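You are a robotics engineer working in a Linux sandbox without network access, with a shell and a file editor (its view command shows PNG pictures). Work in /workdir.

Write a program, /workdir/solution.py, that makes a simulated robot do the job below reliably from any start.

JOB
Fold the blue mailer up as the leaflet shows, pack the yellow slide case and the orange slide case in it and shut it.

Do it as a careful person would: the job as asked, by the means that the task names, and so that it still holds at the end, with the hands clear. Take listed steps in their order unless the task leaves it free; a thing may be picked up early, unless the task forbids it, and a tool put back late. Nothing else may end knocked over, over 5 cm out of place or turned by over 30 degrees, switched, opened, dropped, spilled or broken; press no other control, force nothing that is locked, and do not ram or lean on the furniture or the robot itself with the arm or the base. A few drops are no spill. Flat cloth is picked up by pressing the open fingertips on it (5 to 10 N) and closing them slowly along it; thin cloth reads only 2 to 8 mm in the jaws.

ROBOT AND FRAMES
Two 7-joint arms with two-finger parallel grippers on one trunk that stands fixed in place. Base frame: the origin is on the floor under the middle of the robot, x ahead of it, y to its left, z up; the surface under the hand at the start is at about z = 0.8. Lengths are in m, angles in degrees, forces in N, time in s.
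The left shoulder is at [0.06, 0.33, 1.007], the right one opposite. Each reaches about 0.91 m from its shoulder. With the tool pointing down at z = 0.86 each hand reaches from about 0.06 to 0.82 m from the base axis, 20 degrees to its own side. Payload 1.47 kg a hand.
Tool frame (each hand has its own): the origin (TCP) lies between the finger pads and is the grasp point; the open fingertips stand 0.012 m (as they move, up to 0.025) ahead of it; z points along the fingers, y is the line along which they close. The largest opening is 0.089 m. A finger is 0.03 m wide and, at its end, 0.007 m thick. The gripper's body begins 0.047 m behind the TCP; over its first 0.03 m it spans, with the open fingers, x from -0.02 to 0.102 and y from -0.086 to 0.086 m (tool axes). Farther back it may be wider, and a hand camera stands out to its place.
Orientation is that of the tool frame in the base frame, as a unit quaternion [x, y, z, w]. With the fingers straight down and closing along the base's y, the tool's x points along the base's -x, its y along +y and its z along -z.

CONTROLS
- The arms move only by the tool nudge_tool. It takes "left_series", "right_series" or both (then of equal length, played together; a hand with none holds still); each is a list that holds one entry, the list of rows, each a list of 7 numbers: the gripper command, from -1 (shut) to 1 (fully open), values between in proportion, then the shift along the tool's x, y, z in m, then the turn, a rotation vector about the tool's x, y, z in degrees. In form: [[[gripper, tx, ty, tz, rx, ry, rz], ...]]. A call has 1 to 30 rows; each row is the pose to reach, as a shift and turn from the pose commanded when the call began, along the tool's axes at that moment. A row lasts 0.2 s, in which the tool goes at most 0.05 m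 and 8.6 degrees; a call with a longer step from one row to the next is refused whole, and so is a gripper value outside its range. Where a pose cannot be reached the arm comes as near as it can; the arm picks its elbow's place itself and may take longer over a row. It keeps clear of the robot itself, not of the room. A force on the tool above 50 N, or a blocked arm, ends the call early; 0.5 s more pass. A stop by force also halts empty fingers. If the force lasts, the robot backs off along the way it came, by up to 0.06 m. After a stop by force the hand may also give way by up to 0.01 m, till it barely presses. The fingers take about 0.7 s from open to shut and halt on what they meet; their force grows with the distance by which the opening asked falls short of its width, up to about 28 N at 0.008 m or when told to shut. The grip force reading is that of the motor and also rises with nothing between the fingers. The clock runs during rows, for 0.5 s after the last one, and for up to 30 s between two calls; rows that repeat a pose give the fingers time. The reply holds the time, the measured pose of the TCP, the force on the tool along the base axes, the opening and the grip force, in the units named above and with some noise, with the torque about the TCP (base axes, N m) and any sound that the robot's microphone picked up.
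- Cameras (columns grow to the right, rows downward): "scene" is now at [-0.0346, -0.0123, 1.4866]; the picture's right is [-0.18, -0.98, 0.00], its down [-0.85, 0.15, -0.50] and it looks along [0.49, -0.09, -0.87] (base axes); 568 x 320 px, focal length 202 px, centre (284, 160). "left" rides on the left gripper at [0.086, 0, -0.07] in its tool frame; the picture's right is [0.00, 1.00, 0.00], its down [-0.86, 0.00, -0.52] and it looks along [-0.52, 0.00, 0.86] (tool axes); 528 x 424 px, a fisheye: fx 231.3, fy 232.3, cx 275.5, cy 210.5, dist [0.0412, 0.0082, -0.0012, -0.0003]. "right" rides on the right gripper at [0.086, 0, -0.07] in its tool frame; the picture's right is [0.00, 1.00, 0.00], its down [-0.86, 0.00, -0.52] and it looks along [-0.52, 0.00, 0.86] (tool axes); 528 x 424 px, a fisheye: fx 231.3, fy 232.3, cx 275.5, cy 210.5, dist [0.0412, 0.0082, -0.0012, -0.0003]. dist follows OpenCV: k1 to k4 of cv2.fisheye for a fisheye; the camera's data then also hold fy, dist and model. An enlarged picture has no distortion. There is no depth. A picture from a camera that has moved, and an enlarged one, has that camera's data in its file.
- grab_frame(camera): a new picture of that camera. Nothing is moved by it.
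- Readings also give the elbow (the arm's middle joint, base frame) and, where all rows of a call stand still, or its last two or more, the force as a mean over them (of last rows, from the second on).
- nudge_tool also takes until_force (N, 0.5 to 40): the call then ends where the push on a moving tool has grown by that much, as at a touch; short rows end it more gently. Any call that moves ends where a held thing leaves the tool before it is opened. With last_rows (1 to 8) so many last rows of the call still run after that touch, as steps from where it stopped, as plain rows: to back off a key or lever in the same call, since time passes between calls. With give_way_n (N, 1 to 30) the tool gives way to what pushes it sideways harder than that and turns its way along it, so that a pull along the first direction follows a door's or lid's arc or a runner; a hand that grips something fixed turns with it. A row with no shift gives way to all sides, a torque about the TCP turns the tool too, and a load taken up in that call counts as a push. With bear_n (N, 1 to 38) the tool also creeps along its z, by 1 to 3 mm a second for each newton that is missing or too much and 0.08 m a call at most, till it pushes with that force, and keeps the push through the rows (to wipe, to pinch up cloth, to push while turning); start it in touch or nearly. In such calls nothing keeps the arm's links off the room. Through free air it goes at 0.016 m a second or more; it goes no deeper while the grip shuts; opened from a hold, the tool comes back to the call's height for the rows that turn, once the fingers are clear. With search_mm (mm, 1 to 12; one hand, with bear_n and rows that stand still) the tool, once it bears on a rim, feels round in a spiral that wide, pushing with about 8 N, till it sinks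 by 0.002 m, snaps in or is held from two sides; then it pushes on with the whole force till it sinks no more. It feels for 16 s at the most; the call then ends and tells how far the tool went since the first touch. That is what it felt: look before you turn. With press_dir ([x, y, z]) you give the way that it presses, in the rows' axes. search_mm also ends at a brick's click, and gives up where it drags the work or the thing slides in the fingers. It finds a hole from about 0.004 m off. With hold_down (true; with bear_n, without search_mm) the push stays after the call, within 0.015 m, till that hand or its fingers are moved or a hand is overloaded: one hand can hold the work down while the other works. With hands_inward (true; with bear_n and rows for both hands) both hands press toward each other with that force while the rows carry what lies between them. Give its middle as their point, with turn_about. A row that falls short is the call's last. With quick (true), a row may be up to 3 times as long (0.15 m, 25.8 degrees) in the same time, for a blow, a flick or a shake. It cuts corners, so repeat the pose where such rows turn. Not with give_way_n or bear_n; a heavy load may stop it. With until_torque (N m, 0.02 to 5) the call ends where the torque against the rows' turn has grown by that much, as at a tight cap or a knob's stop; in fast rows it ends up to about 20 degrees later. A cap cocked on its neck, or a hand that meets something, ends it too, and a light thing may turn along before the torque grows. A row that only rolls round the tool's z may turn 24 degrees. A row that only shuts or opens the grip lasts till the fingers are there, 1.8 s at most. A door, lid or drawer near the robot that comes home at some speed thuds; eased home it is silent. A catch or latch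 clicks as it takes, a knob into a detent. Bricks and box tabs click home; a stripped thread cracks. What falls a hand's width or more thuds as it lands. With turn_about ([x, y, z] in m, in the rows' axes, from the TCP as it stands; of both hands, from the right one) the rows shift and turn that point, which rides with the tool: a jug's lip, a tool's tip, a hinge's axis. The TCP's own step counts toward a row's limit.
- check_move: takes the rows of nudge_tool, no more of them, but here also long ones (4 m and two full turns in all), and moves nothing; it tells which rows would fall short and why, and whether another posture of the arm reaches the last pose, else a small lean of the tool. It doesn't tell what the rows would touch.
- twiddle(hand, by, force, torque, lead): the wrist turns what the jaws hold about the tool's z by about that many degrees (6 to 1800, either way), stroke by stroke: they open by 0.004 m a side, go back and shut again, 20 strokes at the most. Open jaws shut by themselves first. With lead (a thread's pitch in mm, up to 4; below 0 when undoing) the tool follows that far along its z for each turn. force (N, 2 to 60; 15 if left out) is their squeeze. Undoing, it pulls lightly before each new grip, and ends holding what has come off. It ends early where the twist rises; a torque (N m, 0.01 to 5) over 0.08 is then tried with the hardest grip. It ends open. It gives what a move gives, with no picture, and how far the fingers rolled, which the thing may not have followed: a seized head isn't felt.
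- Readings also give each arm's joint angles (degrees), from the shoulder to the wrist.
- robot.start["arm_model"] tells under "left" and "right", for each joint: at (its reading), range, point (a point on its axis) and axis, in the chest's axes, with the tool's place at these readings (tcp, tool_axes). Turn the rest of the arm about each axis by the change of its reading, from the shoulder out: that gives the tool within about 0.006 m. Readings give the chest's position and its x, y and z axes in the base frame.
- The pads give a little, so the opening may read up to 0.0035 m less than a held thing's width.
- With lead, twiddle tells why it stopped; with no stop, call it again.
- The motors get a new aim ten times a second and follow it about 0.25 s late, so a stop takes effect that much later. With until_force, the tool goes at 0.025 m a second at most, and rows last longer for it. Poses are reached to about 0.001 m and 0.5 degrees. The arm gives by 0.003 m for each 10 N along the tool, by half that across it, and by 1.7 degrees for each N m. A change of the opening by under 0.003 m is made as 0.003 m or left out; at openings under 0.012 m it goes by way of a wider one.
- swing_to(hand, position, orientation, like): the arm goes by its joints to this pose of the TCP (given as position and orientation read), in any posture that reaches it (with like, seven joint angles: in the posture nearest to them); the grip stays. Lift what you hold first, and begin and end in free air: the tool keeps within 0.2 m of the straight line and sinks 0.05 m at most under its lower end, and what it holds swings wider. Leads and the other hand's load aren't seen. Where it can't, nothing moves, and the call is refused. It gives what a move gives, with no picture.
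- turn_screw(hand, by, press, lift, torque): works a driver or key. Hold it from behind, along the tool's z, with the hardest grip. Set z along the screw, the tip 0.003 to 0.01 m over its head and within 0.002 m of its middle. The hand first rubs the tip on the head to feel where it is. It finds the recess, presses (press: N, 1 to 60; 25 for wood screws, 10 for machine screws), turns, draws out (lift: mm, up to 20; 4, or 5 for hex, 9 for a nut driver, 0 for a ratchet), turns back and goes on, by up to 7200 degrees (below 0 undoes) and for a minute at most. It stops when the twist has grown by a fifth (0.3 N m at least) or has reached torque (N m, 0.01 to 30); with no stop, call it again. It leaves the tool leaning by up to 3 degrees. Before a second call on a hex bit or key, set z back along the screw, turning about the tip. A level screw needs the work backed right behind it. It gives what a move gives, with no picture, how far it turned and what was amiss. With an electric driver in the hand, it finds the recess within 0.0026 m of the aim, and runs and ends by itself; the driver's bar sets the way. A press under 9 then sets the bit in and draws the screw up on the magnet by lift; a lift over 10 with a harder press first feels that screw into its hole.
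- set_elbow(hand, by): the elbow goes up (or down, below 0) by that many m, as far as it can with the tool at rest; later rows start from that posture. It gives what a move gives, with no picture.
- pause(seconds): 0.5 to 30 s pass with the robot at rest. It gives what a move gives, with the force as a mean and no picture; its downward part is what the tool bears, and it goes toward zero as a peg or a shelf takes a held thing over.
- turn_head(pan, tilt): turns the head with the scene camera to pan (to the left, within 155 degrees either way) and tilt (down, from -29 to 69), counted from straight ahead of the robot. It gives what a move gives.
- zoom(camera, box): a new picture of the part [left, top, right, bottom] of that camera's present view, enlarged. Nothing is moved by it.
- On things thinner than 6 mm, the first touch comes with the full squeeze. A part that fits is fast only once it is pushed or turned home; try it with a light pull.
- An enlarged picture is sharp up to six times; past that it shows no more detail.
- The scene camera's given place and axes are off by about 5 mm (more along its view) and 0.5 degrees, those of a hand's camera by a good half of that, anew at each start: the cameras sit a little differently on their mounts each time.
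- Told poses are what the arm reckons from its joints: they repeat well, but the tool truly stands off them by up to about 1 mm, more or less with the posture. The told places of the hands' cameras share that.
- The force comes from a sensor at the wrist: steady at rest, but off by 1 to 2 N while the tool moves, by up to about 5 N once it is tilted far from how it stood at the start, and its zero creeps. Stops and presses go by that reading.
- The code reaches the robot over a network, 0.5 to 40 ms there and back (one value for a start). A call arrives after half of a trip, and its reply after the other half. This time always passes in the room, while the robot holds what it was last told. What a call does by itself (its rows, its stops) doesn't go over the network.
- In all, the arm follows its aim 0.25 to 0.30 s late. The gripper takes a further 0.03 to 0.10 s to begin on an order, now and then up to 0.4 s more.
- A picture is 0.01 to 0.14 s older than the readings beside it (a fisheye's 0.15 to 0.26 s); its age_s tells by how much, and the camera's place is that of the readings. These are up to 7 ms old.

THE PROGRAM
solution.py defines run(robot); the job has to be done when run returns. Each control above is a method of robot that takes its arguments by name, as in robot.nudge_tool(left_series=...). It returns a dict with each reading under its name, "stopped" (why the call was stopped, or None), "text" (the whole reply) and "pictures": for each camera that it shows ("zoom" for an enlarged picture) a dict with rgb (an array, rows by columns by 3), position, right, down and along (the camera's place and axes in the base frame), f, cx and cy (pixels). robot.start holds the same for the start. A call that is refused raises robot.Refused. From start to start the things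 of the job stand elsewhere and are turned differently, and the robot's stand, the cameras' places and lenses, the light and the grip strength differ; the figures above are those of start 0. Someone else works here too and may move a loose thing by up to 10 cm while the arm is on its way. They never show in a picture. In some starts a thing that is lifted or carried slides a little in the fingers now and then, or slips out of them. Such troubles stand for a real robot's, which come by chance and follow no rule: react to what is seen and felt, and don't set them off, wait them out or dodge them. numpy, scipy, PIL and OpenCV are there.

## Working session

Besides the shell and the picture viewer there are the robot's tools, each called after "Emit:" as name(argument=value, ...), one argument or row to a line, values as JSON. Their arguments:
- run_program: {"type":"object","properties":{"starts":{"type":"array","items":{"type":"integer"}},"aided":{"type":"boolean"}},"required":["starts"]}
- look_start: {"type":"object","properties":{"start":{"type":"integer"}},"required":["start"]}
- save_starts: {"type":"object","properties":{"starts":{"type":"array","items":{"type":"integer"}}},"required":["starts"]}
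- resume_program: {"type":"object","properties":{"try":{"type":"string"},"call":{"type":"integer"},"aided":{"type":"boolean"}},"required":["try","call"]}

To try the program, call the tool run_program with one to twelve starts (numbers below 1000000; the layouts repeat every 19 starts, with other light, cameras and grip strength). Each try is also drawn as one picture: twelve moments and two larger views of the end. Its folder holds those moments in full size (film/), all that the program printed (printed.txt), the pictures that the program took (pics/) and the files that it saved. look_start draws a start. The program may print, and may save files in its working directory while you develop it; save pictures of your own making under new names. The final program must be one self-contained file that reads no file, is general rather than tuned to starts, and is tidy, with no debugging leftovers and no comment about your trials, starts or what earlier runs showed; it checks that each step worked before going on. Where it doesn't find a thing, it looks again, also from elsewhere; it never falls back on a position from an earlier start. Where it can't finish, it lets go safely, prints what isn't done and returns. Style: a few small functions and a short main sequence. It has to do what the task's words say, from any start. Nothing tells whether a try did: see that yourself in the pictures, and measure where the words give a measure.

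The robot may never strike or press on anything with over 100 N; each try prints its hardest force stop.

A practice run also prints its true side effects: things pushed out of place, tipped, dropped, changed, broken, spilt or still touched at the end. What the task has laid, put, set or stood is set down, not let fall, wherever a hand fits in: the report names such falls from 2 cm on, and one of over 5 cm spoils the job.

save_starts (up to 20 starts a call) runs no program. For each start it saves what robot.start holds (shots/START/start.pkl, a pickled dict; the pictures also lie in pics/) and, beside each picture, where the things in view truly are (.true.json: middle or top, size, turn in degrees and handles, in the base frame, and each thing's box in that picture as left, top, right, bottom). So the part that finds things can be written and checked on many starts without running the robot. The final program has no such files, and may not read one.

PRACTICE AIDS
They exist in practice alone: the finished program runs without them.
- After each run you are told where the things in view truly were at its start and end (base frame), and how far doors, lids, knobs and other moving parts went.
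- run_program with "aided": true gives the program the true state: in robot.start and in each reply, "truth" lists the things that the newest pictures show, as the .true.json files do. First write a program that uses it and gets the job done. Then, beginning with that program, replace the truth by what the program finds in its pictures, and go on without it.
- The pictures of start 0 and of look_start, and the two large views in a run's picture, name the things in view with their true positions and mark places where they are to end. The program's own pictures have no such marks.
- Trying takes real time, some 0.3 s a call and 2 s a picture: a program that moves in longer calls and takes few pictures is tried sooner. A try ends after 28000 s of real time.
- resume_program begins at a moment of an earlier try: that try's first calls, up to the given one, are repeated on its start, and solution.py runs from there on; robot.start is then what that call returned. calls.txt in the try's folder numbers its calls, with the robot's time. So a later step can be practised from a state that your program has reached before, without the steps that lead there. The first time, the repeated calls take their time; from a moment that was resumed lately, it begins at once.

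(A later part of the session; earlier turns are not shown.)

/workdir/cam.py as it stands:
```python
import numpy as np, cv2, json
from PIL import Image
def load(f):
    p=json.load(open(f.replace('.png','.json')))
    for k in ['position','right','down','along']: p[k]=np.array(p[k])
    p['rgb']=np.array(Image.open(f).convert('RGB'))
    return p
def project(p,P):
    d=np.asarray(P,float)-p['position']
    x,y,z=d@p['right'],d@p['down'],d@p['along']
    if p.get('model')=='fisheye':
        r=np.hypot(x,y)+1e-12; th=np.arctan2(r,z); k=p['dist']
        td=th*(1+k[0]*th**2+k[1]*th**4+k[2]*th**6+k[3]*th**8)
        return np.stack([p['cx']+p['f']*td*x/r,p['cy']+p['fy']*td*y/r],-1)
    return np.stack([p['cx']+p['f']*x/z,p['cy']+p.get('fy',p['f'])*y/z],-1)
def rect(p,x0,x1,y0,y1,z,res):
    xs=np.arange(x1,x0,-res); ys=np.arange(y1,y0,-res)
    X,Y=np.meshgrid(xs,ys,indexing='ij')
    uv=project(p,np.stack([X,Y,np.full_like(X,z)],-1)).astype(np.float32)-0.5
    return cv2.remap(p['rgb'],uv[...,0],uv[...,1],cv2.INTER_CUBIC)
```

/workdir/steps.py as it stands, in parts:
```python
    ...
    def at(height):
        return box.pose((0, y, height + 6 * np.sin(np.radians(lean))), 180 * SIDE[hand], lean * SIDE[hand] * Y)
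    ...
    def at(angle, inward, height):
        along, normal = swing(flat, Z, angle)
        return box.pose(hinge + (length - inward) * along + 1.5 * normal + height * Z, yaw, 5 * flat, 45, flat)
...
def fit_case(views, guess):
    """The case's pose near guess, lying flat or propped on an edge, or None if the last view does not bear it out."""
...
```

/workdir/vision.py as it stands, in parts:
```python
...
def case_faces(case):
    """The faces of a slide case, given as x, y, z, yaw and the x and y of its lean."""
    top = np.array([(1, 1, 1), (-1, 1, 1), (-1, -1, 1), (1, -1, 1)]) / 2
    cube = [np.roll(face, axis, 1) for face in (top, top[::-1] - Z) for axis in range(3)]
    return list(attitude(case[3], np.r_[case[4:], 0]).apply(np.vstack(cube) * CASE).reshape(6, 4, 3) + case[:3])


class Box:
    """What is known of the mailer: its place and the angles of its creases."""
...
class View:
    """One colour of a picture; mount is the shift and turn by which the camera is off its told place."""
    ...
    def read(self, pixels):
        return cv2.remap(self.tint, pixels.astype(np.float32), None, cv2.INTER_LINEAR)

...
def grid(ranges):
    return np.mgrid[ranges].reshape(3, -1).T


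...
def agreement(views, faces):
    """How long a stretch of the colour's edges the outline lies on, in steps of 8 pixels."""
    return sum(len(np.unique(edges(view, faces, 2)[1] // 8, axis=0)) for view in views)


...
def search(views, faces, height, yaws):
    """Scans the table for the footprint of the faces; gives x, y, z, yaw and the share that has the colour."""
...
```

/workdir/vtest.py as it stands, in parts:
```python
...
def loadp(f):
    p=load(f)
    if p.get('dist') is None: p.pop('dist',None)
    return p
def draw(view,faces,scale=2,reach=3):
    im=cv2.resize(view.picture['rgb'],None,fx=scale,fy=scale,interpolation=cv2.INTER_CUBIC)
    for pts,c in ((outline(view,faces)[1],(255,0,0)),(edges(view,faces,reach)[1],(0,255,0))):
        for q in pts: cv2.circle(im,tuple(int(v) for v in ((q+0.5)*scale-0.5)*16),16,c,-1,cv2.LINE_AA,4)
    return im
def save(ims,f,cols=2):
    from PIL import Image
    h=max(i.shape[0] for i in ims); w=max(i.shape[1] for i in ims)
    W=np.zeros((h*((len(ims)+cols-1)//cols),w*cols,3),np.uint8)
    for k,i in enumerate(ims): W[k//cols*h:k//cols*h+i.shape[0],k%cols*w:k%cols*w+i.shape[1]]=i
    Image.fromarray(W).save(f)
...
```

```bash
cd /workdir && cat steps.py main.py
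```

```text
# ---------------------------------------------------------------- moves that the steps share

def travel(arms, box, goals):
    """Takes the hands up, across and down to their goals in free air, and zeroes their forces there."""
    arms.keep_hold()
    above = {hand: shifted(goal, Z * max(0, box.place[2] + TRAVEL_HEIGHT - goal[2])) for hand, goal in goals.items()}
    free = arms.move({hand: [shifted(arms.aim[hand], Z * max(0, top[2] - arms.aim[hand][2])), top]
                      for hand, top in above.items()}, rest=1)
    for hand in goals:
        if free and len(goals) == 2:
            arms.raise_elbow(hand, above[hand])
        if (abs(arms.measured(hand) - arms.aim[hand]) > (2, 2, 2, 0.8, 0.8, 0.8, 1, 1)).any():
            arms.aim[hand] = arms.measured(hand)
    if not (free and arms.move({hand: [above[hand], goal] for hand, goal in goals.items()}, 30, rest=1)):
        raise Unfinished('a hand is blocked on its way')
    arms.zero.update({hand: np.array(arms.reply[hand + '_force']) for hand in goals})


def lookout(box, hand, y, yaw=270):
    """From here the hand's camera looks along the mailer, or across it with a yaw of 180."""
    return box.pose((0, y, 110), yaw * SIDE[hand])


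def inspect(arms, box, hand, y, expected, yaw=270):
    """Surveys the mailer from two places above y, after creases were folded to about the expected angles."""
    box.angles.update(expected)
    for higher in (0, 110):
        views = []
        for aside in (0 * X, 70 * box.way(X if yaw == 270 else -Y)):
            travel(arms, box, {hand: shifted(lookout(box, hand, y, yaw), aside + higher * Z)})
            views += look(arms, 'blue', [hand])
        if survey(box, views, *expected):
            return
    raise Unfinished('the mailer is not to be seen')


def hold(arms, box, hand, y, lean, force, watch):
    """Pins the mailer down at y with shut fingers, while the other hand looks on from above watch."""
    def at(height):
        return box.pose((0, y, height + 6 * np.sin(np.radians(lean))), 180 * SIDE[hand], lean * SIDE[hand] * Y)
    for _ in range(3):
        travel(arms, box, {hand: at(110), OTHER[hand]: lookout(box, OTHER[hand], watch)})
        if not survey(box, look(arms, 'blue', [OTHER[hand]])):
            inspect(arms, box, OTHER[hand], watch, {})
        travel(arms, box, {hand: at(6)})
        arms.press(hand, force)
        if survey(box, look(arms, 'blue', [OTHER[hand]])) and np.linalg.norm(arms.position(hand) - at(3)[:3]) < 15:
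            return
        arms.ease_off(hand)
    raise Unfinished('the mailer does not stay under the holding hand')


def pry(arms, box, hand, yaw, hinge, flat, length):
    """Bends a flat panel up by the friction of a pad on its edge, so that the edge stays off the board."""
    def at(angle, inward, height):
        along, normal = swing(flat, Z, angle)
        return box.pose(hinge + (length - inward) * along + 1.5 * normal + height * Z, yaw, 5 * flat, 45, flat)
    outward = box.way(flat)
    travel(arms, box, {hand: at(0, -7, 8)})
    for _ in range(2):
        arms.move({hand: [at(0, -7, -2.5)]}, 4)
        floor, push = min(2, arms.position(hand)[2] - at(0, -7, 0)[2]) - 1.2, 5.5
        arms.move({hand: [at(0, push, floor)]}, 3)
        while arms.force(hand) @ outward < 13 and push < 13:
            push += min(4, (14.5 - arms.force(hand) @ outward) / 1.6)
            arms.move({hand: [at(0, push, floor)]}, 3)
        arms.move({hand: [at(angle, push, floor) for angle in np.linspace(4, 48, 7)]})
        caught = arms.force(hand) @ outward > 3
        arms.move({hand: [shifted(arms.aim[hand], 10 * outward), at(24, -7, 0), at(0, -7, 6)]}, 8)
        if caught:
            return


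def fold(arms, box, name, y, watch, peak, dwell, wanted):
    """With the left hand, folds a flat panel over to peak, till it springs back to no less than wanted."""
    _, flat, crease, corners = PANELS[name]
    hinge, length = crease * flat + (0, y, 1.5), max(np.array(corners) @ flat[:2]) - crease
    yaw, steepest = 270 if flat[0] else 180, 25 if 'side' in name else 14

    def at(angle):
        along, normal = swing(flat, Z, angle)
        lean, edge = np.interp(angle, (80, 150), (5, steepest)), hinge + length * along + 1.5 * normal
        if angle < 84:
            margin = np.interp(angle, (50, 84), (5, 0))
            point = edge - min(8 + margin, edge[2] - 1) * Z - margin * flat
        else:
            point = edge - 8 * along + 6 * max(0, np.sin(np.radians(angle + lean - 180))) * normal
        return box.pose(point, yaw, lean * flat, 45, flat)
    for _ in range(7):
        start = max(12, box.angles[name] - 25)
        if box.angles[name] > 25:
            travel(arms, box, {'left': shifted(at(start), 7 * box.way(flat))})
            peak, dwell = peak + 5, dwell * 1.5
        else:
            pry(arms, box, 'left', yaw, hinge, flat, length)
        arms.move({'left': [at(angle) for angle in np.linspace(start, peak, int((peak - start) / 9))]}, 10)
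        arms.settle('left', 17)
        bent = np.linalg.norm(arms.force('left')) > 1.8
        arms.robot.pause(seconds=min(dwell, 30) if bent else 0.5)
        arms.move({'left': [at(angle) for angle in np.linspace(peak - 10, 0.4 * peak, 6)]})
        inspect(arms, box, 'left', watch, {name: wanted + 5 if bent else 15})
        if box.angles[name] >= wanted:
            return
    if box.angles[name] < wanted - 12:
        raise Unfinished(f'the {name} does not stay folded')


# ---------------------------------------------------------------- the blank

def find_blank(arms, box):
    """Finds the blank, feels its height, and learns from its outline how the hand cameras sit."""
    def shape(values):
        arms.mount['left'][:], arms.mount['right'][:] = values[4:10], values[10:]
        return mailer_faces(values[:4], {})
    spread = np.r_[10, 10, 10, 3, np.tile(np.repeat((3, 0.3), 3), 2)]
    for attempt in range(3):
        views = look(arms, 'blue', arms.mount)
        place, share = search(views, mailer_faces(np.zeros(4), {}), box.place[2], range(-30, 31, 3))
        if share < 0.7:
            travel(arms, box, {h: box.pose((-60, SIDE[h] * (200 + 100 * attempt), 300), 0, gap=45) for h in OTHER})
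            continue
        box.place, views = place, views[:2]
        for yaw in (90, 180, 270):
            travel(arms, box, {h: box.pose((0, 60 + 170 * SIDE[h], 110), yaw * SIDE[h], gap=45) for h in OTHER})
            views += look(arms, 'blue')
        values = fit(views, shape, np.r_[place, np.zeros(12)], spread, (20, 12, 6, 3))
        if min(agreement([view], shape(values)) for view in views[2:]) < ENOUGH_EDGE_POINTS:
            continue
        box.place = values[:4]
        travel(arms, box, {'right': box.pose((0, -40, 13), -270)})
        if arms.shift('right', -22 * Z, 1.5, until_force=3):
            continue
        values[2], spread[2] = arms.position('right')[2] - tip_length(0) - 3, 0
        values[4:] = 0
        values = fit(views, shape, values, spread, (14, 8, 4, 3))
        shape(values)
        box.place = values[:4]
        board = box.at(grid(np.s_[-132:133:264, -200:300:5, 0:1]))
        arms.cast.update({hand: view.cast(board) for hand, view in zip(OTHER, views[-2:])})
        return
    raise Unfinished('the blank is not to be found')


def make_room(arms, box):
    """Draws the blank away from a case that lies where a finger has to go."""
    for _ in range(2):
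        inspect(arms, box, 'right', -110, {})
        views = look(arms, 'yellow', ['right']) + look(arms, 'orange', ['right'])
        if all(view.share(box.at(grid(np.s_[-25:26:2, -202:-177:2, 18:19]))) < 0.03 for view in views):
            return
        hold(arms, box, 'right', -40, 30, 10, 150)
        arms.shift('right', box.way(26 * Y), 5)
        box.place[:3] += box.way(21 * Y)
        arms.ease_off('right')


def fold_sides(arms, box):
    hold(arms, box, 'right', -40, 35, 32, 90)
    for end in ENDS:
        fold(arms, box, end + ' side', 30, 50, 149, 12, 82)


def fold_ear(arms, box, hand, name):
    """Leads shut fingers round the crease of an ear, which stands on its edge."""
    sign, flat = ENDS[name.split()[0]], PANELS[name][1]

    def at(angle):
        along, normal = swing(flat, -sign * X, angle)
        finger = max(abs(normal[:2]) @ (6, 15), abs(normal[:2]) @ (12.5, 8))
        return box.pose((77.5 * sign, 0, 10) + 74 * flat + 34 * along + (1.5 + finger) * normal, 270 * SIDE[hand])
    start, peak = box.angles[name] - 25, 150 if box.angles[name] < 40 else 162
    travel(arms, box, {hand: at(start)})
    arms.move({hand: [at(angle) for angle in np.linspace(start + 10, peak, 16)]})
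    arms.robot.pause(seconds=4)
    arms.move({hand: [at(angle) for angle in np.linspace(peak - 15, 55, 5)]})


def fold_ears(arms, box, hand, part):
    for _ in range(4):
        ears = [name for name in PANELS if part in name and box.angles[name] < 70]
        if not ears:
            return
        for name in ears:
            fold_ear(arms, box, hand, name)
        inspect(arms, box, hand, 50 * SIDE[hand], dict.fromkeys(ears, 85))
    raise Unfinished(f'a {part} does not stay in')


def turn_ears_in(arms, box):
    box.angles.update({name: -17 for name in PANELS if name.endswith(' ear')})
    fold_ears(arms, box, 'left', 'back ear')
    arms.ease_off('right')
    hold(arms, box, 'left', 48, 35, 32, -80)
    fold_ears(arms, box, 'right', 'front ear')


# ---------------------------------------------------------------- the front wall

LOCKED = {'near side': 89, 'far side': 89, 'near front ear': 89.5, 'far front ear': 89.5,
          'front wall': 89.5, 'wall top': 82, 'inner wall': 97}
SPRUNG = {'front wall': 55, 'wall top': 40, 'inner wall': 40}


def front_pose(box, y, z, lean, gap=0, pad=None):
    """The right hand on the mailer's middle line, its wrist leant toward the front."""
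    return box.pose((0, y, z), -180, -lean * Y, gap, pad)


def raise_front(arms, box):
    """Lifts the front wall by the edge of the inner wall, so that a finger gets under it."""
    def at(wall, knee, inward=6.2):
        _, y, z = (0, -76.5, 1.5) + 48 * swing(-Y, Z, wall)[0] + 47.5 * swing(-Y, Z, wall + knee)[0]
        return front_pose(box, y + inward, max(z - 9, 2.7), 22, 45, -Y)
    arc = ((0, 10), (4, 17), (9, 22), (16, 27), (25, 30), (35, 34), (45, 37), (55, 38))
    for _ in range(5):
        pry(arms, box, 'right', -180, np.array([0, -121.5, 1.5]), -Y, 50.5)
        arms.move({'right': [at(0, 10, -4)] + [at(*angles) for angles in arc]}, 8)
        arms.move({'right': [front_pose(box, y, z, 22, 45, -Y) for y, z in ((-150, 60), (-165, 90))]}, 15)
        inspect(arms, box, 'right', -120, {'front wall': 28, 'inner wall': 15})
        if box.angles['front wall'] > 18:
            return
    raise Unfinished('the front wall does not come up')


def crease_top(arms, box, way, dwell):
    """Pushes the front wall upright from below, goes over it by way, and presses the wall top flat on the ears."""
    for _ in range(3):
        travel(arms, box, {'right': front_pose(box, -172, 12, 35)})
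        push = [front_pose(box, y, z, 35) for y, z in ((-125, 14), (-105, 28), (-86.5, 38))]
        if arms.move({'right': push}, 8) and arms.move({'right': [front_pose(box, *point) for point in way]}, 3):
            break
        inspect(arms, box, 'right', -120, {'front wall': 45})
    else:
        raise Unfinished('the front wall jams')
    for z in (40, 36, 32, 28):
        arms.move({'right': [front_pose(box, way[-1][0], z, 0)]}, 3, rest=4)
        if arms.position('right')[2] < front_pose(box, 0, 48.3, 0)[2]:
            break
    arms.robot.pause(seconds=dwell)


def roll_pose(box, angle, lean, gap=None, along=28):
    """The right hand astride the front wall, its inner finger on the inner wall, which is rolled over by angle."""
    down, normal = swing(-Y, Z, 90 + angle)
    across, up = swing(Y, Z, lean)[0], swing(Y, Z, lean + 90)[0]
    finger = max(0, -6 * across @ normal, -(12.5 * across + 8 * up) @ normal)
    _, y, z = (0, -76.5, 46.5) + 6.5 * swing(-Y, Z, 90 + angle / 2)[0] + along * down + (1.5 + finger) * normal
    return front_pose(box, y, z, lean, (y + 78) / across[1] if gap is None else gap, Y)


def pinch_pose(box, gap, depth, lean=12):
    """The right hand leant inward, its outer pad reaching depth down past the front wall's upper edge."""
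    _, y, z = (0, -78, 47) - depth * swing(Z, Y, lean)[0]
    return np.r_[front_pose(box, y, z, -lean, max(gap, (-68.5 - y) / np.cos(np.radians(lean))), -Y)[:7], gap]


def straddle_front(arms, box, again):
    """Creases the wall top and gets astride it. Once the inner wall has been bent, the way over the top is lower."""
    if again:
        crease_top(arms, box, ((-82, 46, 35), (-78, 51, 35), (-72, 53, 22), (-67, 52, 8), (-65, 46, 0)), 20)
        travel(arms, box, {'right': shifted(roll_pose(box, 90, 25), box.way(-35 * Y))})
    else:
        over = ((-83, 60, 35), (-75, 66, 25), (-66, 64, 12), (-66, 57, 0), (-68, 50, 0), (-69, 45, 0))
        crease_top(arms, box, over, 4)
        opening = ((80, 0, 0, 9), (80, 0, 64, 14), (80, 25, 64, 22))
        arms.move({'right': [roll_pose(box, *stage) for stage in opening]}, 4, rest=2)


def roll_front(arms, box):
    """Rolls the inner wall in; a low, slanting pinch lifts its tabs over the base, and they drop into their slots.

    Tells whether the fingers closed on both walls lying together.
    """
    arms.move({'right': [roll_pose(box, *stage) for stage in ((90, 25), (110, 20), (130, 12), (145, 5))]}, 3)
    for _ in range(4):
        for stage in ((33, 28), (27, 29), (21, 28), (14, 27), (7, 26)):
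            arms.move({'right': [pinch_pose(box, *stage)]}, 3, rest=1)
        if arms.gap('right') < 16:
            break
    doubled = 10 < arms.gap('right') < 16
    for stage in ((12, 30), (16, 33), (20, 33)):
        arms.move({'right': [pinch_pose(box, *stage)]}, 3, rest=1)
    arms.move({'right': [front_pose(box, -70, z, 0, 40) for z in (22, 60)]}, 10)
    return doubled


def fold_front(arms, box):
    raise_front(arms, box)
    arms.clicks = 0
    for attempt in range(3):
        straddle_front(arms, box, attempt > 0)
        doubled = roll_front(arms, box)
        box.angles.update(LOCKED)
        inspect(arms, box, 'right', -30, {'front wall': 89} if doubled else SPRUNG, 180)
        if doubled and box.angles['front wall'] > 70:
            break
    else:
        raise Unfinished('the tabs are not in their slots')
    box.angles.update(LOCKED)
    for z in (42, 37, 32):
        arms.move({'right': [front_pose(box, -69, 60, 0)]}, 20)
        arms.move({'right': [front_pose(box, -69, z, 0)]}, 3, rest=2)
        if arms.clicks >= 2:
            break


# ---------------------------------------------------------------- the lid

def push_away(arms, box, distance):
    """Slides the mailer away from the robot, with two fingers on its near side."""
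    arms.ease_off('right')
    travel(arms, box, {'right': box.pose((-101, 45, 25), -180, gap=45)})
    arms.shift('right', box.way((8 + distance) * X), 6)
    arms.shift('right', box.way(-8 * X), 6)
    box.place[:3] += box.way(distance * X)


def crease_lid(arms, box):
    """Folds the wings square, and the tuck only half way: its spring is what keeps the lid shut."""
    arms.ease_off('left')
    hold(arms, box, 'right', 168, 30, 32, 290)
    fold(arms, box, 'far wing', 226, 260, 176, 6, 90)
    if box.place[0] < 355:  # The left arm cannot fold up tightly enough to reach a wing just below its shoulder.
        push_away(arms, box, 362 - box.place[0])
        hold(arms, box, 'right', 168, 30, 32, 290)
    fold(arms, box, 'near wing', 226, 260, 176, 6, 90)
    fold(arms, box, 'tuck', 0, 260, 92, 0.5, 33)


def raise_back(arms, box):
    """Wedges a slanting finger under the lid and pushes lid and back wall upright."""
    def at(y, z):
        return box.pose((0, y, z), 180, 45 * Y)
    for _ in range(3):
        arms.ease_off('right')
        hold(arms, box, 'right', -25, 12, 20, 200)
        travel(arms, box, {'left': at(315, 6)})
        arms.move({'left': [at(278, 5), at(268, 10), at(254, 13)]}, 6)
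        wedge = [(67.5, -24.5) + 187 * swing(Y, Z, angle)[0][1:] for angle in (20, 30, 40, 50)]
        push = [(76.5, 1.5) + radius * swing(Y, Z, angle)[0][1:] for radius, angle in ((130, 58), (100, 75), (85, 90))]
        arms.move({'left': [at(*point) for point in wedge + push]}, 12)
        arms.robot.pause(seconds=4)
        arms.move({'left': [at(120, 70), at(200, 55)]}, 15)
        arms.ease_off('right')
        inspect(arms, box, 'right', 10, {'back wall': 45}, 180)
        if box.angles['back wall'] > 30:
            return
        arms.move({'left': [at(330, 30)]})
    raise Unfinished('the back wall does not come up')


def lid_pose(box, opening, wall=90):
    """The left hand astride the lid's crease: one finger behind the back wall, one on the lid, open by opening."""
    lean = min(45, opening + 13)
    (along, normal), across = swing(Y, Z, 180 - opening), swing(-Y, Z, lean)[0]
    point = (0, 76.5, 1.5) + 45.5 * swing(Y, Z, wall)[0] + 52 * along + (1.5 + max(0, -6 * across @ normal)) * normal
    return box.pose(point, 180, lean * Y, max(55, (point[1] - 78) / across[1]), -Y)


def fence_pose(box, y, z, lean=0):
    """The right hand with the narrow sides of its fingers toward the mailer, their corners at y, z."""
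    return box.pose((0, y, z) - 15 * swing(Y, Z, lean)[0], -270, -lean * Y, 40)


def lower_lid(arms, box, dwell):
    """The left hand lowers the lid; the right one braces the front wall, then leads the tuck in behind it."""
    travel(arms, box, {'right': fence_pose(box, -88, 40, 40)})
    arms.move({'right': [fence_pose(box, -78.5, 40, 40)], 'left': [lid_pose(box, 135, 45)]}, 10, rest=2)
    stages = ((115, 62), (100, 78), (88, 88), (70,), (55,), (40,), (30,), (22,))
    arms.move({'left': [lid_pose(box, *stage) for stage in stages]}, 6)
    arms.move({'right': [fence_pose(box, *point) for point in ((-95, 42, 40), (-106, 60, 20), (-102, 76))]}, 10)
    arc = [(-57, 89.5) + 36.5 * swing(-Y, -Z, angle - 22)[0][1:] for angle in (45, 60, 75, 90, 100)]
    arms.move({'right': [fence_pose(box, *point) for point in arc]}, 3)
    arms.move({'right': [fence_pose(box, -66, 51)], 'left': [lid_pose(box, 16), lid_pose(box, 10)]}, 2)
    arms.move({'right': [fence_pose(box, -90, 55)]}, 4)
    arms.move({'left': [lid_pose(box, 4), lid_pose(box, -2)]}, 2)
    arms.robot.pause(seconds=dwell)
    arms.move({'left': [shifted(arms.aim['left'], box.way(way)) for way in ((0, 8, 10), (0, 120, 40))]}, 8)


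def shut(arms, box):
    for dwell in (8, 16, 30):
        inspect(arms, box, 'right', -30, {}, 180)
        lower_lid(arms, box, dwell)
        travel(arms, box, {'right': lookout(box, 'right', -30, 180)})
        if look(arms, 'orange', ['right'])[0].share(box.at(grid(np.s_[-50:51:4, -50:1:4, 21:22]))) > 0.1:
            box.angles.update({'back wall': 60, 'lid': 50})
            continue
        box.angles.update({'back wall': 87, 'tuck': 87})
        inspect(arms, box, 'right', 0, {'lid': 93}, 180)
        if box.angles['lid'] > 85:
            return
    raise Unfinished('the lid does not stay shut')


# ---------------------------------------------------------------- the slide cases

def grasp_pose(case, height, gap):
    """The right hand across the case, with the tips of the shut grip at height over its middle."""
    yaw, lean = wrap(case[3], 180) - 180, np.r_[case[4:], 0]
    return np.r_[pose(case[:3] - height * attitude(yaw, lean).apply(Z), yaw, lean, CASE[1])[:7], gap]


def fit_case(views, guess):
    """The case's pose near guess, lying flat or propped on an edge, or None if the last view does not bear it out."""
    spread = np.array([10, 10, 8, 8, 10, 10])
    x, y, _, yaw, *_ = flat = fit(views, case_faces, np.r_[guess, 0, 0], spread, (14, 8, 5, 3))
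    leans = [turn(Z, yaw + side).apply(20 * X)[:2] for side in range(0, 360, 90)]
    propped = [fit(views, case_faces, np.r_[x, y, guess[2], yaw, lean], spread, (5, 4, 3)) for lean in leans]
    case = max([flat] + propped, key=lambda case: agreement(views, case_faces(case)) - np.hypot(*case[4:]) / 2)
    return case if agreement(views[-1:], case_faces(case)) > 30 else None


def find_case(arms, box, colour):
    """Looks for a slide case from one place after another, and measures it from two sides."""
    for attempt, (x, y) in enumerate(((0, -250), (0, -150), (-40, -380), (60, -280), (-60, -200), (0, -60))):
        travel(arms, box, {'right': box.pose((x, y, 170), -180, gap=72)})
        views = look(arms, colour, ['right'])
        spot, share = search(views, case_faces(np.zeros(6)), box.place[2] + 14, range(0, 180, 6))
        if share > 0.45:
            guess, aside = spot - (0, 0, 7, 0), attempt % 3 * 25 * (Z - X)
            travel(arms, box, {'right': shifted(grasp_pose(np.r_[guess, 0, 0], 70, 72), aside)})
            case = fit_case(views + look(arms, colour, ['right']), guess)
            if case is not None:
                return case
    raise Unfinished(f'the {colour} slide case is not to be found')


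def holds_case(arms):
    return abs(arms.gap('right') - CASE[1]) < 6 and arms.reply['right_grip_force'] > 8


def held_at(arms, colour):
    """The middle of the case that is held level; the hand's own place if the case is hard to make out."""
    hand = arms.aim['right']
    spot, share = search(look(arms, colour, ['right']), case_faces(np.zeros(6)), hand[2] - 15, hand[3:4])
    return spot[:3] if share > 0.45 else hand[:3]


def open_grip(arms, gap):
    arms.move({'right': [np.r_[arms.aim['right'][:7], gap]]}, rest=3)


def pick(arms, box, colour, case):
    """Lifts the case by the upper half of its sides, and puts it back if it is not held near its middle."""
    arms.move({'right': [grasp_pose(case, 45, 72), grasp_pose(case, 16, 72)]}, 15)
    if arms.move({'right': [grasp_pose(case, -1, 72)]}, 5, until_force=8):
        arms.move({'right': [grasp_pose(case, -1, 47)]}, rest=3)
    if holds_case(arms):
        level = np.r_[case[:2], box.place[2] + 75, case[3], 0, 0]
        arms.move({'right': [grasp_pose(case, 15, 47), grasp_pose(level, -1, 47)]}, 12)
    if holds_case(arms):
        if np.linalg.norm(held_at(arms, colour)[:2] - case[:2]) < 25:
            return True
        arms.move({'right': [grasp_pose(case, 15, 47)]}, 12)
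        arms.move({'right': [grasp_pose(case, -1, 47)]}, 5, until_force=8)
    open_grip(arms, 72)
    return False


def place(arms, box, colour, y):
    """Carries the case just over the front wall and sets it down at y; tells whether it came all the way."""
    def at(y, z):
        return np.r_[box.pose((x, y, z), -180, gap=CASE[1])[:7], 47]
    x = 0
    arms.move({'right': [at(-125, 74)]}, 25)
    if not holds_case(arms):
        return False
    off_centre = box.local(held_at(arms, colour))[0]
    if abs(off_centre) > 6:
        x = -np.clip(off_centre, -55, 55)
    arms.move({'right': [at(-125, 74), at(-24, 74)]}, 25)
    if y > 0:
        arms.move({'right': [at(-20, 35), at(y, 25)]}, 12)
    if holds_case(arms):
        arms.move({'right': [at(y, 9.5)]}, 5, until_force=8)
    arrived = holds_case(arms)
    open_grip(arms, 60)
    arms.shift('right', 25 * Z, 10)
    return arrived


def lies_packed(arms, box, colour, y):
    """Whether the case lies flat at y in the mailer, clear of where the wings and the tuck go."""
    guess = np.r_[box.at((0, y, 12)), box.place[3]]
    travel(arms, box, {'right': lookout(box, 'right', 0, 180)})
    case = fit_case(look(arms, colour, ['right']), guess)
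    return case is not None and (abs(box.local(np.vstack(case_faces(case))) - (0, y, 11)) < (63, 36, 19)).all()


def pack(arms, box, colour, y):
    for _ in range(6):
        inspect(arms, box, 'right', 0, {}, 180)
        case = find_case(arms, box, colour)
        if pick(arms, box, colour, case) and place(arms, box, colour, y) and lies_packed(arms, box, colour, y):
            return
    raise Unfinished(f'the {colour} slide case does not lie flat in the mailer')


def withdraw(arms, box):
    """Sets down a case that is still held, and takes the hands clear."""
    if holds_case(arms):
        arms.shift('right', Z * (box.place[2] - arms.aim['right'][2]), 5, until_force=6)
    arms.move({hand: [np.r_[arms.measured(hand)[:7], arms.gap(hand) + 8]] for hand in OTHER}, rest=2)
    arms.move({hand: [shifted(arms.aim[hand], (0, 0, 40)), shifted(arms.aim[hand], (0, 50 * SIDE[hand], 90))]
               for hand in OTHER}, 20)
# ---------------------------------------------------------------- the job

STEPS = [('find the blank', find_blank),
         ('make room for the fingers', make_room),
         ('fold the sides up', fold_sides),
         ('turn the ears in', turn_ears_in),
         ('roll and lock the front wall', fold_front),
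         ('fold the wings and the tuck', crease_lid),
         ('raise the back wall', raise_back),
         ('pack the yellow slide case', lambda arms, box: pack(arms, box, 'yellow', 41)),
         ('pack the orange slide case', lambda arms, box: pack(arms, box, 'orange', -24)),
         ('shut the lid', shut)]


def run(robot):
    arms, box = Arms(robot), Box()
    for number, (_, step) in enumerate(STEPS):
        try:
            step(arms, box)
        except (Unfinished, robot.Refused) as reason:
            print(f'Stopped: {reason}. Not done:', ', '.join(title for title, _ in STEPS[number:]))
            break
    withdraw(arms, box)
```

```bash
cd /workdir && cat t14.py mont.py t8.py; ls runs/058_start190/pics | grep png | tr '\n' ' '; python t14.py runs/058_start190 340 460; tail -5 runs/058_start190/calls.txt
```

```text
exec(open('vtest.py').read())
d=sys.argv[1]; lo,hi=int(sys.argv[2]),int(sys.argv[3])
for f in sorted(glob.glob(d+'/pics/*.png')):
    n=int(f.split('/')[-1][:3])
    if not lo<=n<=hi or 'scene' in f: continue
    p=loadp(f); ty=np.array(p['right']); tz=0.86*np.array(p['along'])-0.52*np.array(p['down']); tz/=np.linalg.norm(tz); tx=np.cross(ty,tz)
    tcp=1000*np.array(p['position'])-86*tx+70*tz
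    print(f.split('/')[-1],tcp.round(1),'yaw',np.degrees(np.arctan2(-tx[1],-tx[0])).round(1),'tz',tz.round(2))
import sys
from PIL import Image
def mont(files,out,cols=2,scale=1.0):
    ims=[Image.open(f).convert('RGB') for f in files]
    ims=[m.resize((int(m.width*scale),int(m.height*scale)),Image.LANCZOS) for m in ims]
    w=max(m.width for m in ims);h=max(m.height for m in ims)
    rows=(len(ims)+cols-1)//cols
    W=Image.new('RGB',(w*cols,h*rows))
    for i,m in enumerate(ims): W.paste(m,((i%cols)*w,(i//cols)*h))
    W.save(out)
if __name__=='__main__':
    mont(sys.argv[4:],sys.argv[1],int(sys.argv[2]),float(sys.argv[3]))
exec(open('vtest.py').read())
ims=[]
for f in sys.argv[2:]:
    p=loadp(f); v=View(p,sys.argv[1],np.zeros(6),runcast(f.split('/pics')[0]))
    ims+=[p['rgb'],np.dstack([(v.tint*255).clip(0,255).astype(np.uint8)]*3)]
save(ims,'pics/a.png',2)
000_left.png 000_right.png 000_scene.png 001_left.png 002_right.png 003_scene.png 006_left.png 007_right.png 011_left.png 012_right.png 017_left.png 018_right.png 026_right.png 029_right.png 030_right.png 032_right.png 036_left.png 048_left.png 070_left.png 074_left.png 098_left.png 102_left.png 119_left.png 122_left.png 127_right.png 137_right.png 153_right.png 156_right.png 170_right.png 173_right.png 196_right.png 199_right.png 206_left.png 219_left.png 239_left.png 243_left.png 251_left.png 263_left.png 279_left.png 282_left.png 297_left.png 300_left.png 305_left.png 314_left.png 325_right.png 328_right.png 331_right.png 335_right.png 338_right.png 341_right.png 346_right.png 348_right.png 357_right.png 360_right.png 363_right.png 366_right.png 369_right.png 372_right.png 375_right.png 383_right.png 386_right.png 389_right.png 392_right.png 399_right.png 402_right.png 406_right.png 409_right.png 416_right.png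 419_right.png 422_right.png 425_right.png 433_right.png 436_right.png 439_right.png 442_right.png 449_right.png 452_right.png 456_right.png 459_right.png 341_right.png [ 257.5 -239.1  911.1] yaw 179.9 tz [ 0. -0. -1.]
346_right.png [ 261.8 -238.1  908.2] yaw 179.8 tz [ 0.  0. -1.]
348_right.png [ 357.4 -105.4  907.7] yaw 177.3 tz [ 0. -0. -1.]
357_right.png [362.6  18.3 947.1] yaw 177.4 tz [-0.01  0.   -1.  ]
360_right.png [362.6  18.3 947.1] yaw 177.4 tz [-0.01  0.   -1.  ]
363_right.png [359.3 -51.1 946.7] yaw 177.4 tz [-0.01  0.   -1.  ]
366_right.png [ 352.3 -231.2  998.9] yaw 177.4 tz [-0.01  0.   -1.  ]
369_right.png [ 397.2 -303.8  909.3] yaw -156.0 tz [-0.01  0.   -1.  ]
372_right.png [ 356.6 -131.4  999.6] yaw 177.5 tz [-0.01  0.01 -1.  ]
375_right.png [ 382.8 -363.3  936.8] yaw -155.9 tz [ 0.  0. -1.]
383_right.png [361.9  19.6 947.5] yaw 177.4 tz [ 0. -0. -1.]
386_right.png [358.3 -50.  946.5] yaw 177.4 tz [ 0. -0. -1.]
389_right.png [ 350.3 -229.2  999.7] yaw 177.2 tz [ 0. -0. -1.]
392_right.png [ 407.  -367.5  911.9] yaw -156.3 tz [ 0. -0. -1.]
399_right.png [361.7  19.5 947.1] yaw 177.4 tz [-0. -0. -1.]
402_right.png [358.8 -49.6 947.1] yaw 177.2 tz [-0. -0. -1.]
406_right.png [ 349.7 -229.5 1000.3] yaw 177.2 tz [ 0.  0. -1.]
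409_right.png [ 411.5 -372.   911.5] yaw -156.2 tz [-0.  0. -1.]
416_right.png [362.4  20.5 946.9] yaw 177.1 tz [ 0.  0. -1.]
419_right.png [358.8 -49.3 946.9] yaw 177.1 tz [ 0.  0. -1.]
422_right.png [ 350.3 -228.4 1000. ] yaw 177.2 tz [ 0. -0. -1.]
425_right.png [ 411.2 -371.5  911.7] yaw -156.4 tz [-0. -0. -1.]
433_right.png [362.3  20.7 947.4] yaw 177.5 tz [ 0. -0. -1.]
436_right.png [359.  -49.1 947.5] yaw 177.4 tz [ 0. -0. -1.]
439_right.png [ 350.4 -228.6 1000.2] yaw 177.4 tz [ 0.  0. -1.]
442_right.png [ 410.9 -375.7  911.8] yaw -156.2 tz [ 0.   -0.01 -1.  ]
449_right.png [362.   21.2 947.4] yaw 177.1 tz [-0. -0. -1.]
452_right.png [359.  -48.9 947.2] yaw 177.1 tz [-0. -0. -1.]
456_right.png [ 351.1 -228.4 1000.1] yaw 177.1 tz [ 0. -0. -1.]
459_right.png [ 411.5 -379.4  912.3] yaw -156.2 tz [-0.  0. -1.]
414 732.1 s nudge_tool
415 733.9 s nudge_tool
416 735.4 s nudge_tool
417 736.6 s nudge_tool
418 738.5 s nudge_tool
```

View /workdir/runs/058_start190/film.png

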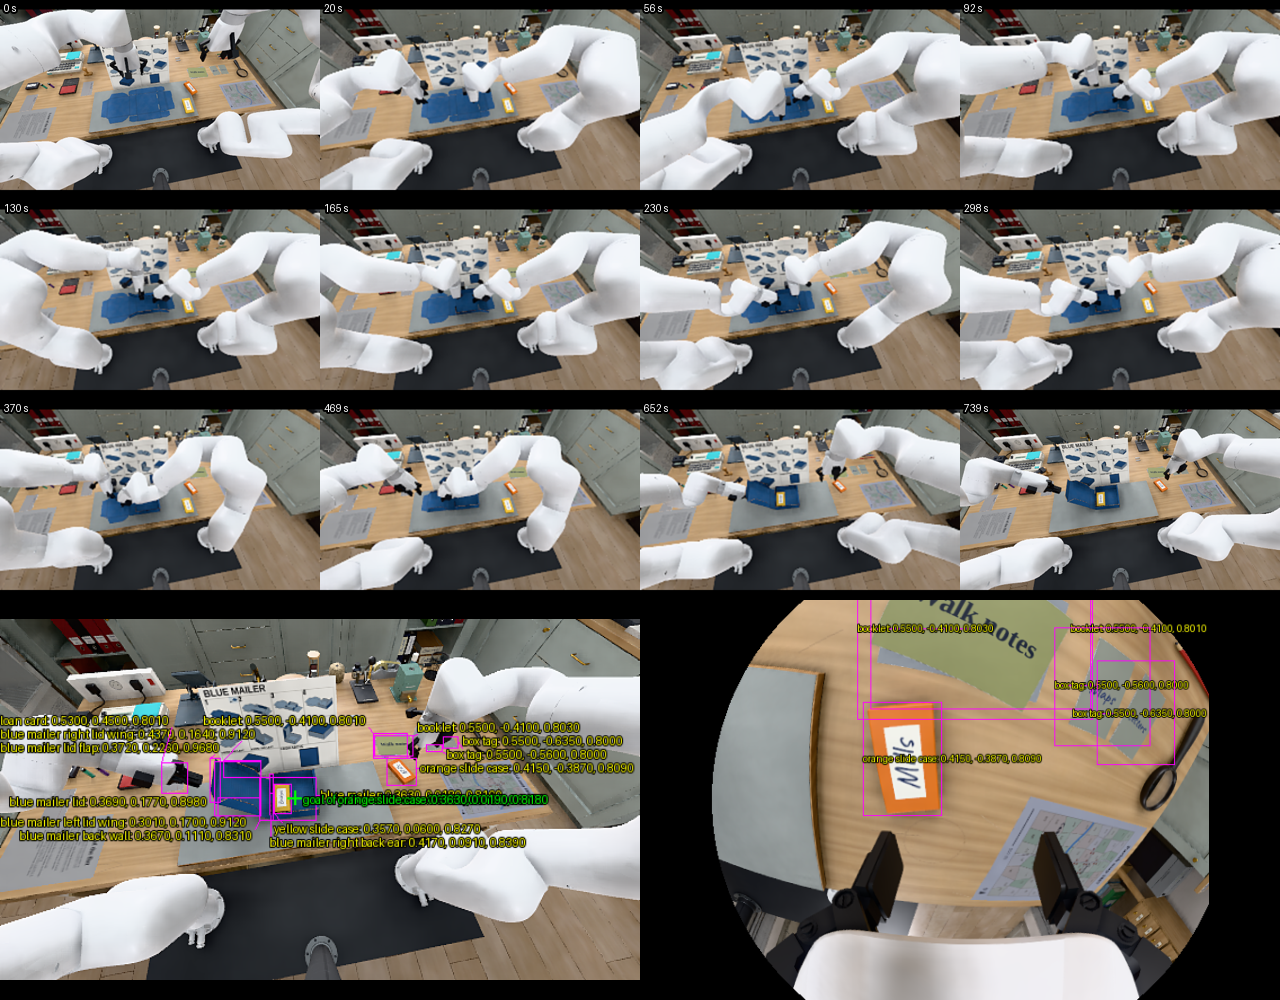

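```bash
cd /workdir && cat vtest.py; cat t12.py; cat t6.py; cd runs/058_start190/pics; python ../../../mont.py /workdir/pics/a.png 3 0.8 366_right.png 369_right.png 372_right.png 375_right.png 389_right.png 392_right.png 406_right.png 409_right.png 459_right.png
```

```text
import sys,json,pickle,cv2
exec(open('core.py').read()); exec(open('vision.py').read())
from cam import load
def loadp(f):
    p=load(f)
    if p.get('dist') is None: p.pop('dist',None)
    return p
def draw(view,faces,scale=2,reach=3):
    im=cv2.resize(view.picture['rgb'],None,fx=scale,fy=scale,interpolation=cv2.INTER_CUBIC)
    for pts,c in ((outline(view,faces)[1],(255,0,0)),(edges(view,faces,reach)[1],(0,255,0))):
        for q in pts: cv2.circle(im,tuple(int(v) for v in ((q+0.5)*scale-0.5)*16),16,c,-1,cv2.LINE_AA,4)
    return im
def save(ims,f,cols=2):
    from PIL import Image
    h=max(i.shape[0] for i in ims); w=max(i.shape[1] for i in ims)
    W=np.zeros((h*((len(ims)+cols-1)//cols),w*cols,3),np.uint8)
    for k,i in enumerate(ims): W[k//cols*h:k//cols*h+i.shape[0],k%cols*w:k%cols*w+i.shape[1]]=i
    Image.fromarray(W).save(f)
import glob,functools
@functools.cache
def runcast(d,cam='right'):
    l=[l for l in open(d+'/log.txt') if l.startswith('mount')][0]
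    box=Box(); box.place=np.array(l.split('[')[-1].strip(' ]\n').split(),float)
    f=sorted(glob.glob(d+f'/pics/0*_{cam}.png'))[4]
    return View(loadp(f),'blue',np.zeros(6),1).cast(box.at(grid(np.s_[-132:133:264, -200:300:5, 0:1])))
exec(open('vtest.py').read())
import os
ims=[]
for s in range(200):
    if not os.path.exists(f'shots/{s}'): continue
    f=f'shots/{s}/pics/000_right.png'; p=loadp(f)
    t=json.load(open(f.replace('.png','.true.json'))); t=t['things'] if isinstance(t,dict) else t
    T={a['name']:a for a in t}; box=Box(); box.place=np.r_[1000*np.array(T['blue mailer']['centre'][:2]),815,0]
    cast=View(p,'blue',np.zeros(6),1).cast(box.at(grid(np.s_[-132:133:264, -200:300:5, 0:1])))
    out=[]
    for n in ('yellow','orange'):
        v=View(p,n,np.zeros(6),cast); spot,share=search([v],case_faces(np.zeros(6)),829,range(0,180,6))
        a=T.get(n+' slide case')
        if not a: continue
        c=1000*np.array(a['centre']); e=np.linalg.norm(spot[:2]-c[:2])
        G=grid(np.s_[200:700:4,-550:400:4,805:806]); G=G[np.linalg.norm(G[:,:2]-c[:2],axis=1)>80]
        fp=sum((v.read(v.project(g)[None])>0.25).sum() for g in np.array_split(G,4))*16/5720
        if fp>0.25: out.append(f'{n} FP {fp:.2f}')
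        if (share<0.7 or e>10) and v.project(c)[1]>35:
            out.append(f'{n} {share:.2f} {e:.0f}')
            q=v.project(c).astype(int); pad=lambda im:np.pad(im,((60,60),(60,60),(0,0)))[q[1]:q[1]+120,q[0]:q[0]+120]
            ims+=[pad(p['rgb']),pad(np.dstack([(v.tint*255).clip(0,255).astype(np.uint8)]*3))]
    if out: print(s,cast.round(2),*out)
save(ims,'pics/a.png',8)
exec(open('vtest.py').read())
import time
src=open('steps.py').read(); exec(src[src.index('def fit_case'):src.index('def find_case')])
files=sorted(f for r in sys.argv[1].split(',') for f in glob.glob(f'runs/{r}*/cs*.pkl'))
E=[]; t0=time.process_time()
for f in files:
    d=pickle.load(open(f,'rb'))
    if not d['truth']: continue
    n,t=min(d['truth'].items(),key=lambda t:np.linalg.norm(1000*np.array(t[1]['centre'][:2])-d['guess'][:2]))
    V=[View(p,n.split()[0],m,runcast(f.rsplit('/',1)[0])) for p,m in d['views']]
    c=fit_case(V,d['guess'][:4])
    if c is None: print(f[5:-4],n[0],len(V),'None',(d['guess'][:3]-1000*np.array(t['centre'])).round()); continue
    a=[agreement([v],case_faces(c)) for v in V]; e=c[:3]-1000*np.array(t['centre']); tilt=np.hypot(*c[4:])
    if 'v' in sys.argv or t['tilt'] or tilt>5 or abs(e).max()>4: print(f[5:-4],n[0],a,e.round(1),c[4:].round(0),t['tilt'])
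    if abs(e).max()<12 and t['tilt']%180==0: E.append((n[0],len(V),*e,min(a),*c[4:]))
for n in 'yo':
    for k in (2,1):
        x=np.array([e[2:] for e in E if e[:2]==(n,k)])
        if len(x): print(n,k,len(x),x.mean(0).round(1),x.std(0).round(1),x[:,3].min())
print((time.process_time()-t0)/len(files))
```

View /workdir/pics/a.png

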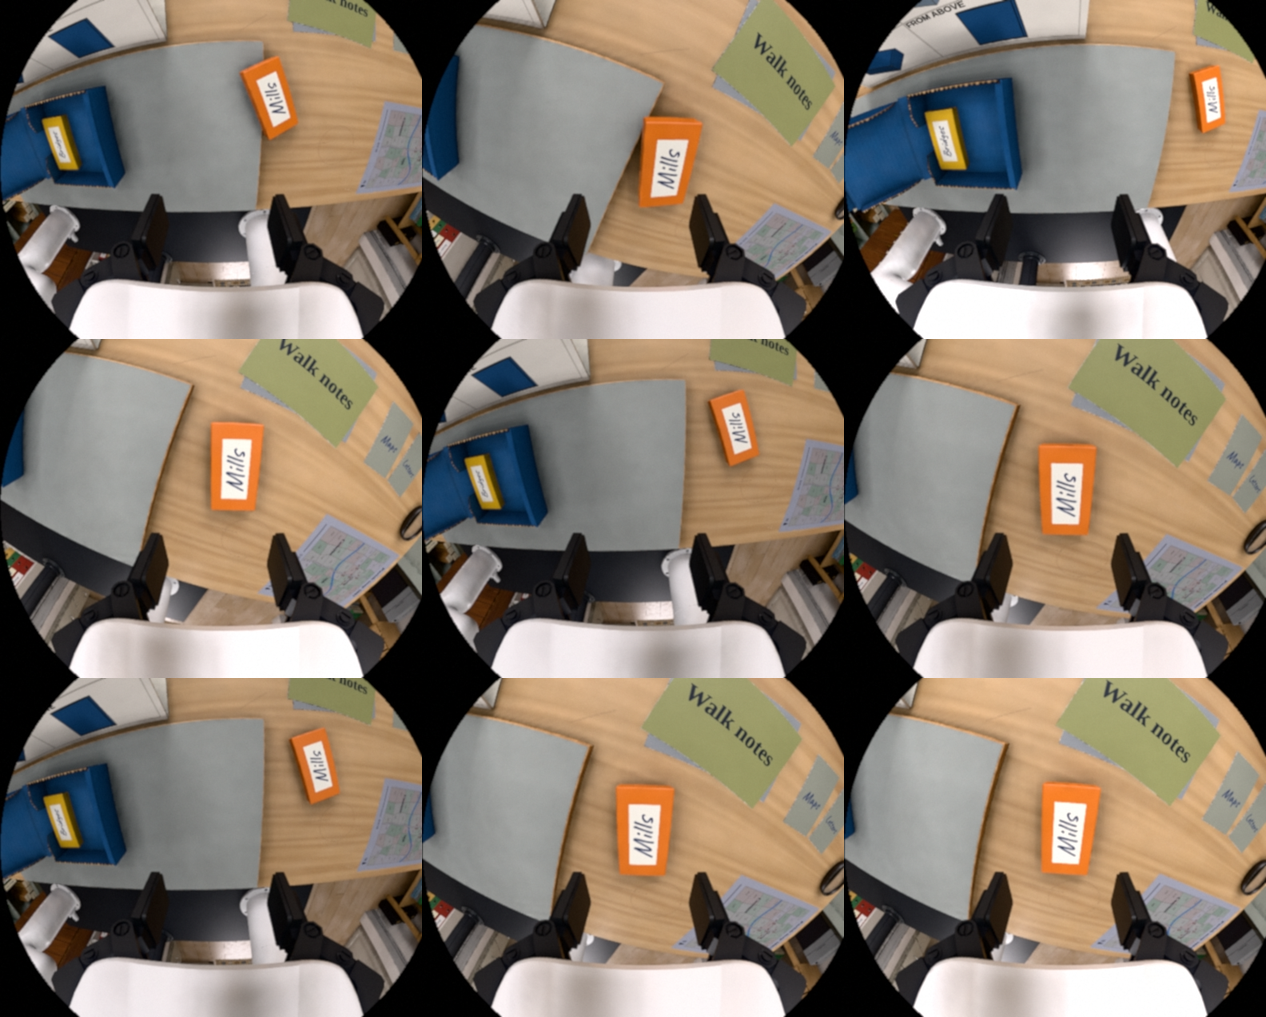

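```bash
cd /workdir && cat > t16.py <<'E'
exec(open('vtest.py').read())
src=open('steps.py').read(); exec(src[src.index('def fit_case'):src.index('def find_case')])
d='runs/058_start190/pics/'
box=Box(); box.place=np.array([363,19,815.,-2.7])
cast=View(loadp(d+'018_right.png'),'blue',np.zeros(6),1).cast(Box.at(box,grid(np.s_[-132:133:264, -200:300:5, 0:1])))
print(cast)
ims=[]
for a,b in ((366,369),(372,375),(389,392),(406,409),(422,425),(439,442),(456,459)):
    V=[View(loadp(d+f'{n}_right.png'),'orange',np.zeros(6),cast) for n in (a,b)]
    spot,share=search(V[:1],case_faces(np.zeros(6)),829,range(0,180,6))
    guess=spot-(0,0,7,0)
    c=fit_case(V,guess)
    print(a,spot,round(share,2),None if c is None else c.round(1),None if c is None else [agreement([v],case_faces(c)) for v in V])
    if c is not None: ims+=[draw(V[1],case_faces(c))[150:550,400:800]]
save(ims,'pics/a.png',3)
E
python t16.py; sed -n 335,418p runs/058_start190/calls.txt | awk '{printf "%s:%s:%s  ",$1,$2,$4}'
```

```text
[1.00117096 1.00819672 0.99063232]
366 [ 392. -300.  829.   24.] 0.9 None None
372 [ 408. -356.  829.   24.] 0.85 [ 4.057e+02 -3.709e+02  8.071e+02  2.290e+01  1.600e+00 -1.000e-01] [32, 44]
389 [ 408. -360.  829.   24.] 0.93 [ 4.069e+02 -3.700e+02  8.060e+02  2.240e+01  6.000e-01  4.600e+00] [33, 44]
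406 [ 408. -364.  829.   24.] 0.93 [ 4.076e+02 -3.747e+02  8.069e+02  2.220e+01  4.000e-01 -1.400e+00] [35, 46]
422 [ 408. -368.  829.   24.] 0.92 [ 409.7 -376.4  809.    21.3    3.7   -3.8] [35, 46]
439 [ 412. -368.  829.   24.] 0.89 [ 4.092e+02 -3.805e+02  8.073e+02  2.080e+01 -3.000e-01 -4.000e-01] [34, 46]
456 [ 412. -372.  829.   24.] 0.9 [ 4.117e+02 -3.829e+02  8.078e+02  1.980e+01  1.500e+00 -5.000e-01] [37, 43]
335:613.1:nudge_tool  336:614.9:nudge_tool  337:618.4:nudge_tool  338:619.5:nudge_tool  339:619.5:grab_frame  340:620.9:nudge_tool  341:622.1:nudge_tool  342:622.1:grab_frame  343:628.2:nudge_tool  344:629.3:nudge_tool  345:629.4:grab_frame  346:631.3:nudge_tool  347:632.7:nudge_tool  348:632.7:grab_frame  349:634.6:nudge_tool  350:636.0:nudge_tool  351:637.7:nudge_tool  352:639.3:nudge_tool  353:642.8:nudge_tool  354:644.0:nudge_tool  355:644.0:grab_frame  356:645.4:nudge_tool  357:646.5:nudge_tool  358:646.5:grab_frame  359:651.9:nudge_tool  360:653.1:nudge_tool  361:653.1:grab_frame  362:655.2:nudge_tool  363:656.5:nudge_tool  364:656.6:grab_frame  365:658.5:nudge_tool  366:659.9:nudge_tool  367:661.6:nudge_tool  368:663.2:nudge_tool  369:666.7:nudge_tool  370:667.8:nudge_tool  371:667.9:grab_frame  372:669.2:nudge_tool  373:670.4:nudge_tool  374:670.4:grab_frame  375:676.0:nudge_tool  376:677.2:nudge_tool  377:677.2:grab_frame  378:679.3:nudge_tool  379:680.7:nudge_tool  380:680.7:grab_frame  381:682.5:nudge_tool  382:683.8:nudge_tool  383:685.4:nudge_tool  384:687.1:nudge_tool  385:690.5:nudge_tool  386:691.6:nudge_tool  387:691.7:grab_frame  388:693.0:nudge_tool  389:694.2:nudge_tool  390:694.2:grab_frame  391:700.1:nudge_tool  392:701.3:nudge_tool  393:701.3:grab_frame  394:703.4:nudge_tool  395:704.7:nudge_tool  396:704.8:grab_frame  397:706.5:nudge_tool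  398:707.9:nudge_tool  399:709.4:nudge_tool  400:711.0:nudge_tool  401:714.8:nudge_tool  402:715.9:nudge_tool  403:715.9:grab_frame  404:717.3:nudge_tool  405:718.4:nudge_tool  406:718.5:grab_frame  407:724.0:nudge_tool  408:725.2:nudge_tool  409:725.2:grab_frame  410:727.4:nudge_tool  411:728.8:nudge_tool  412:728.8:grab_frame  413:730.8:nudge_tool  414:732.1:nudge_tool  415:733.9:nudge_tool  416:735.4:nudge_tool  417:736.6:nudge_tool  418:738.5:nudge_tool  
```

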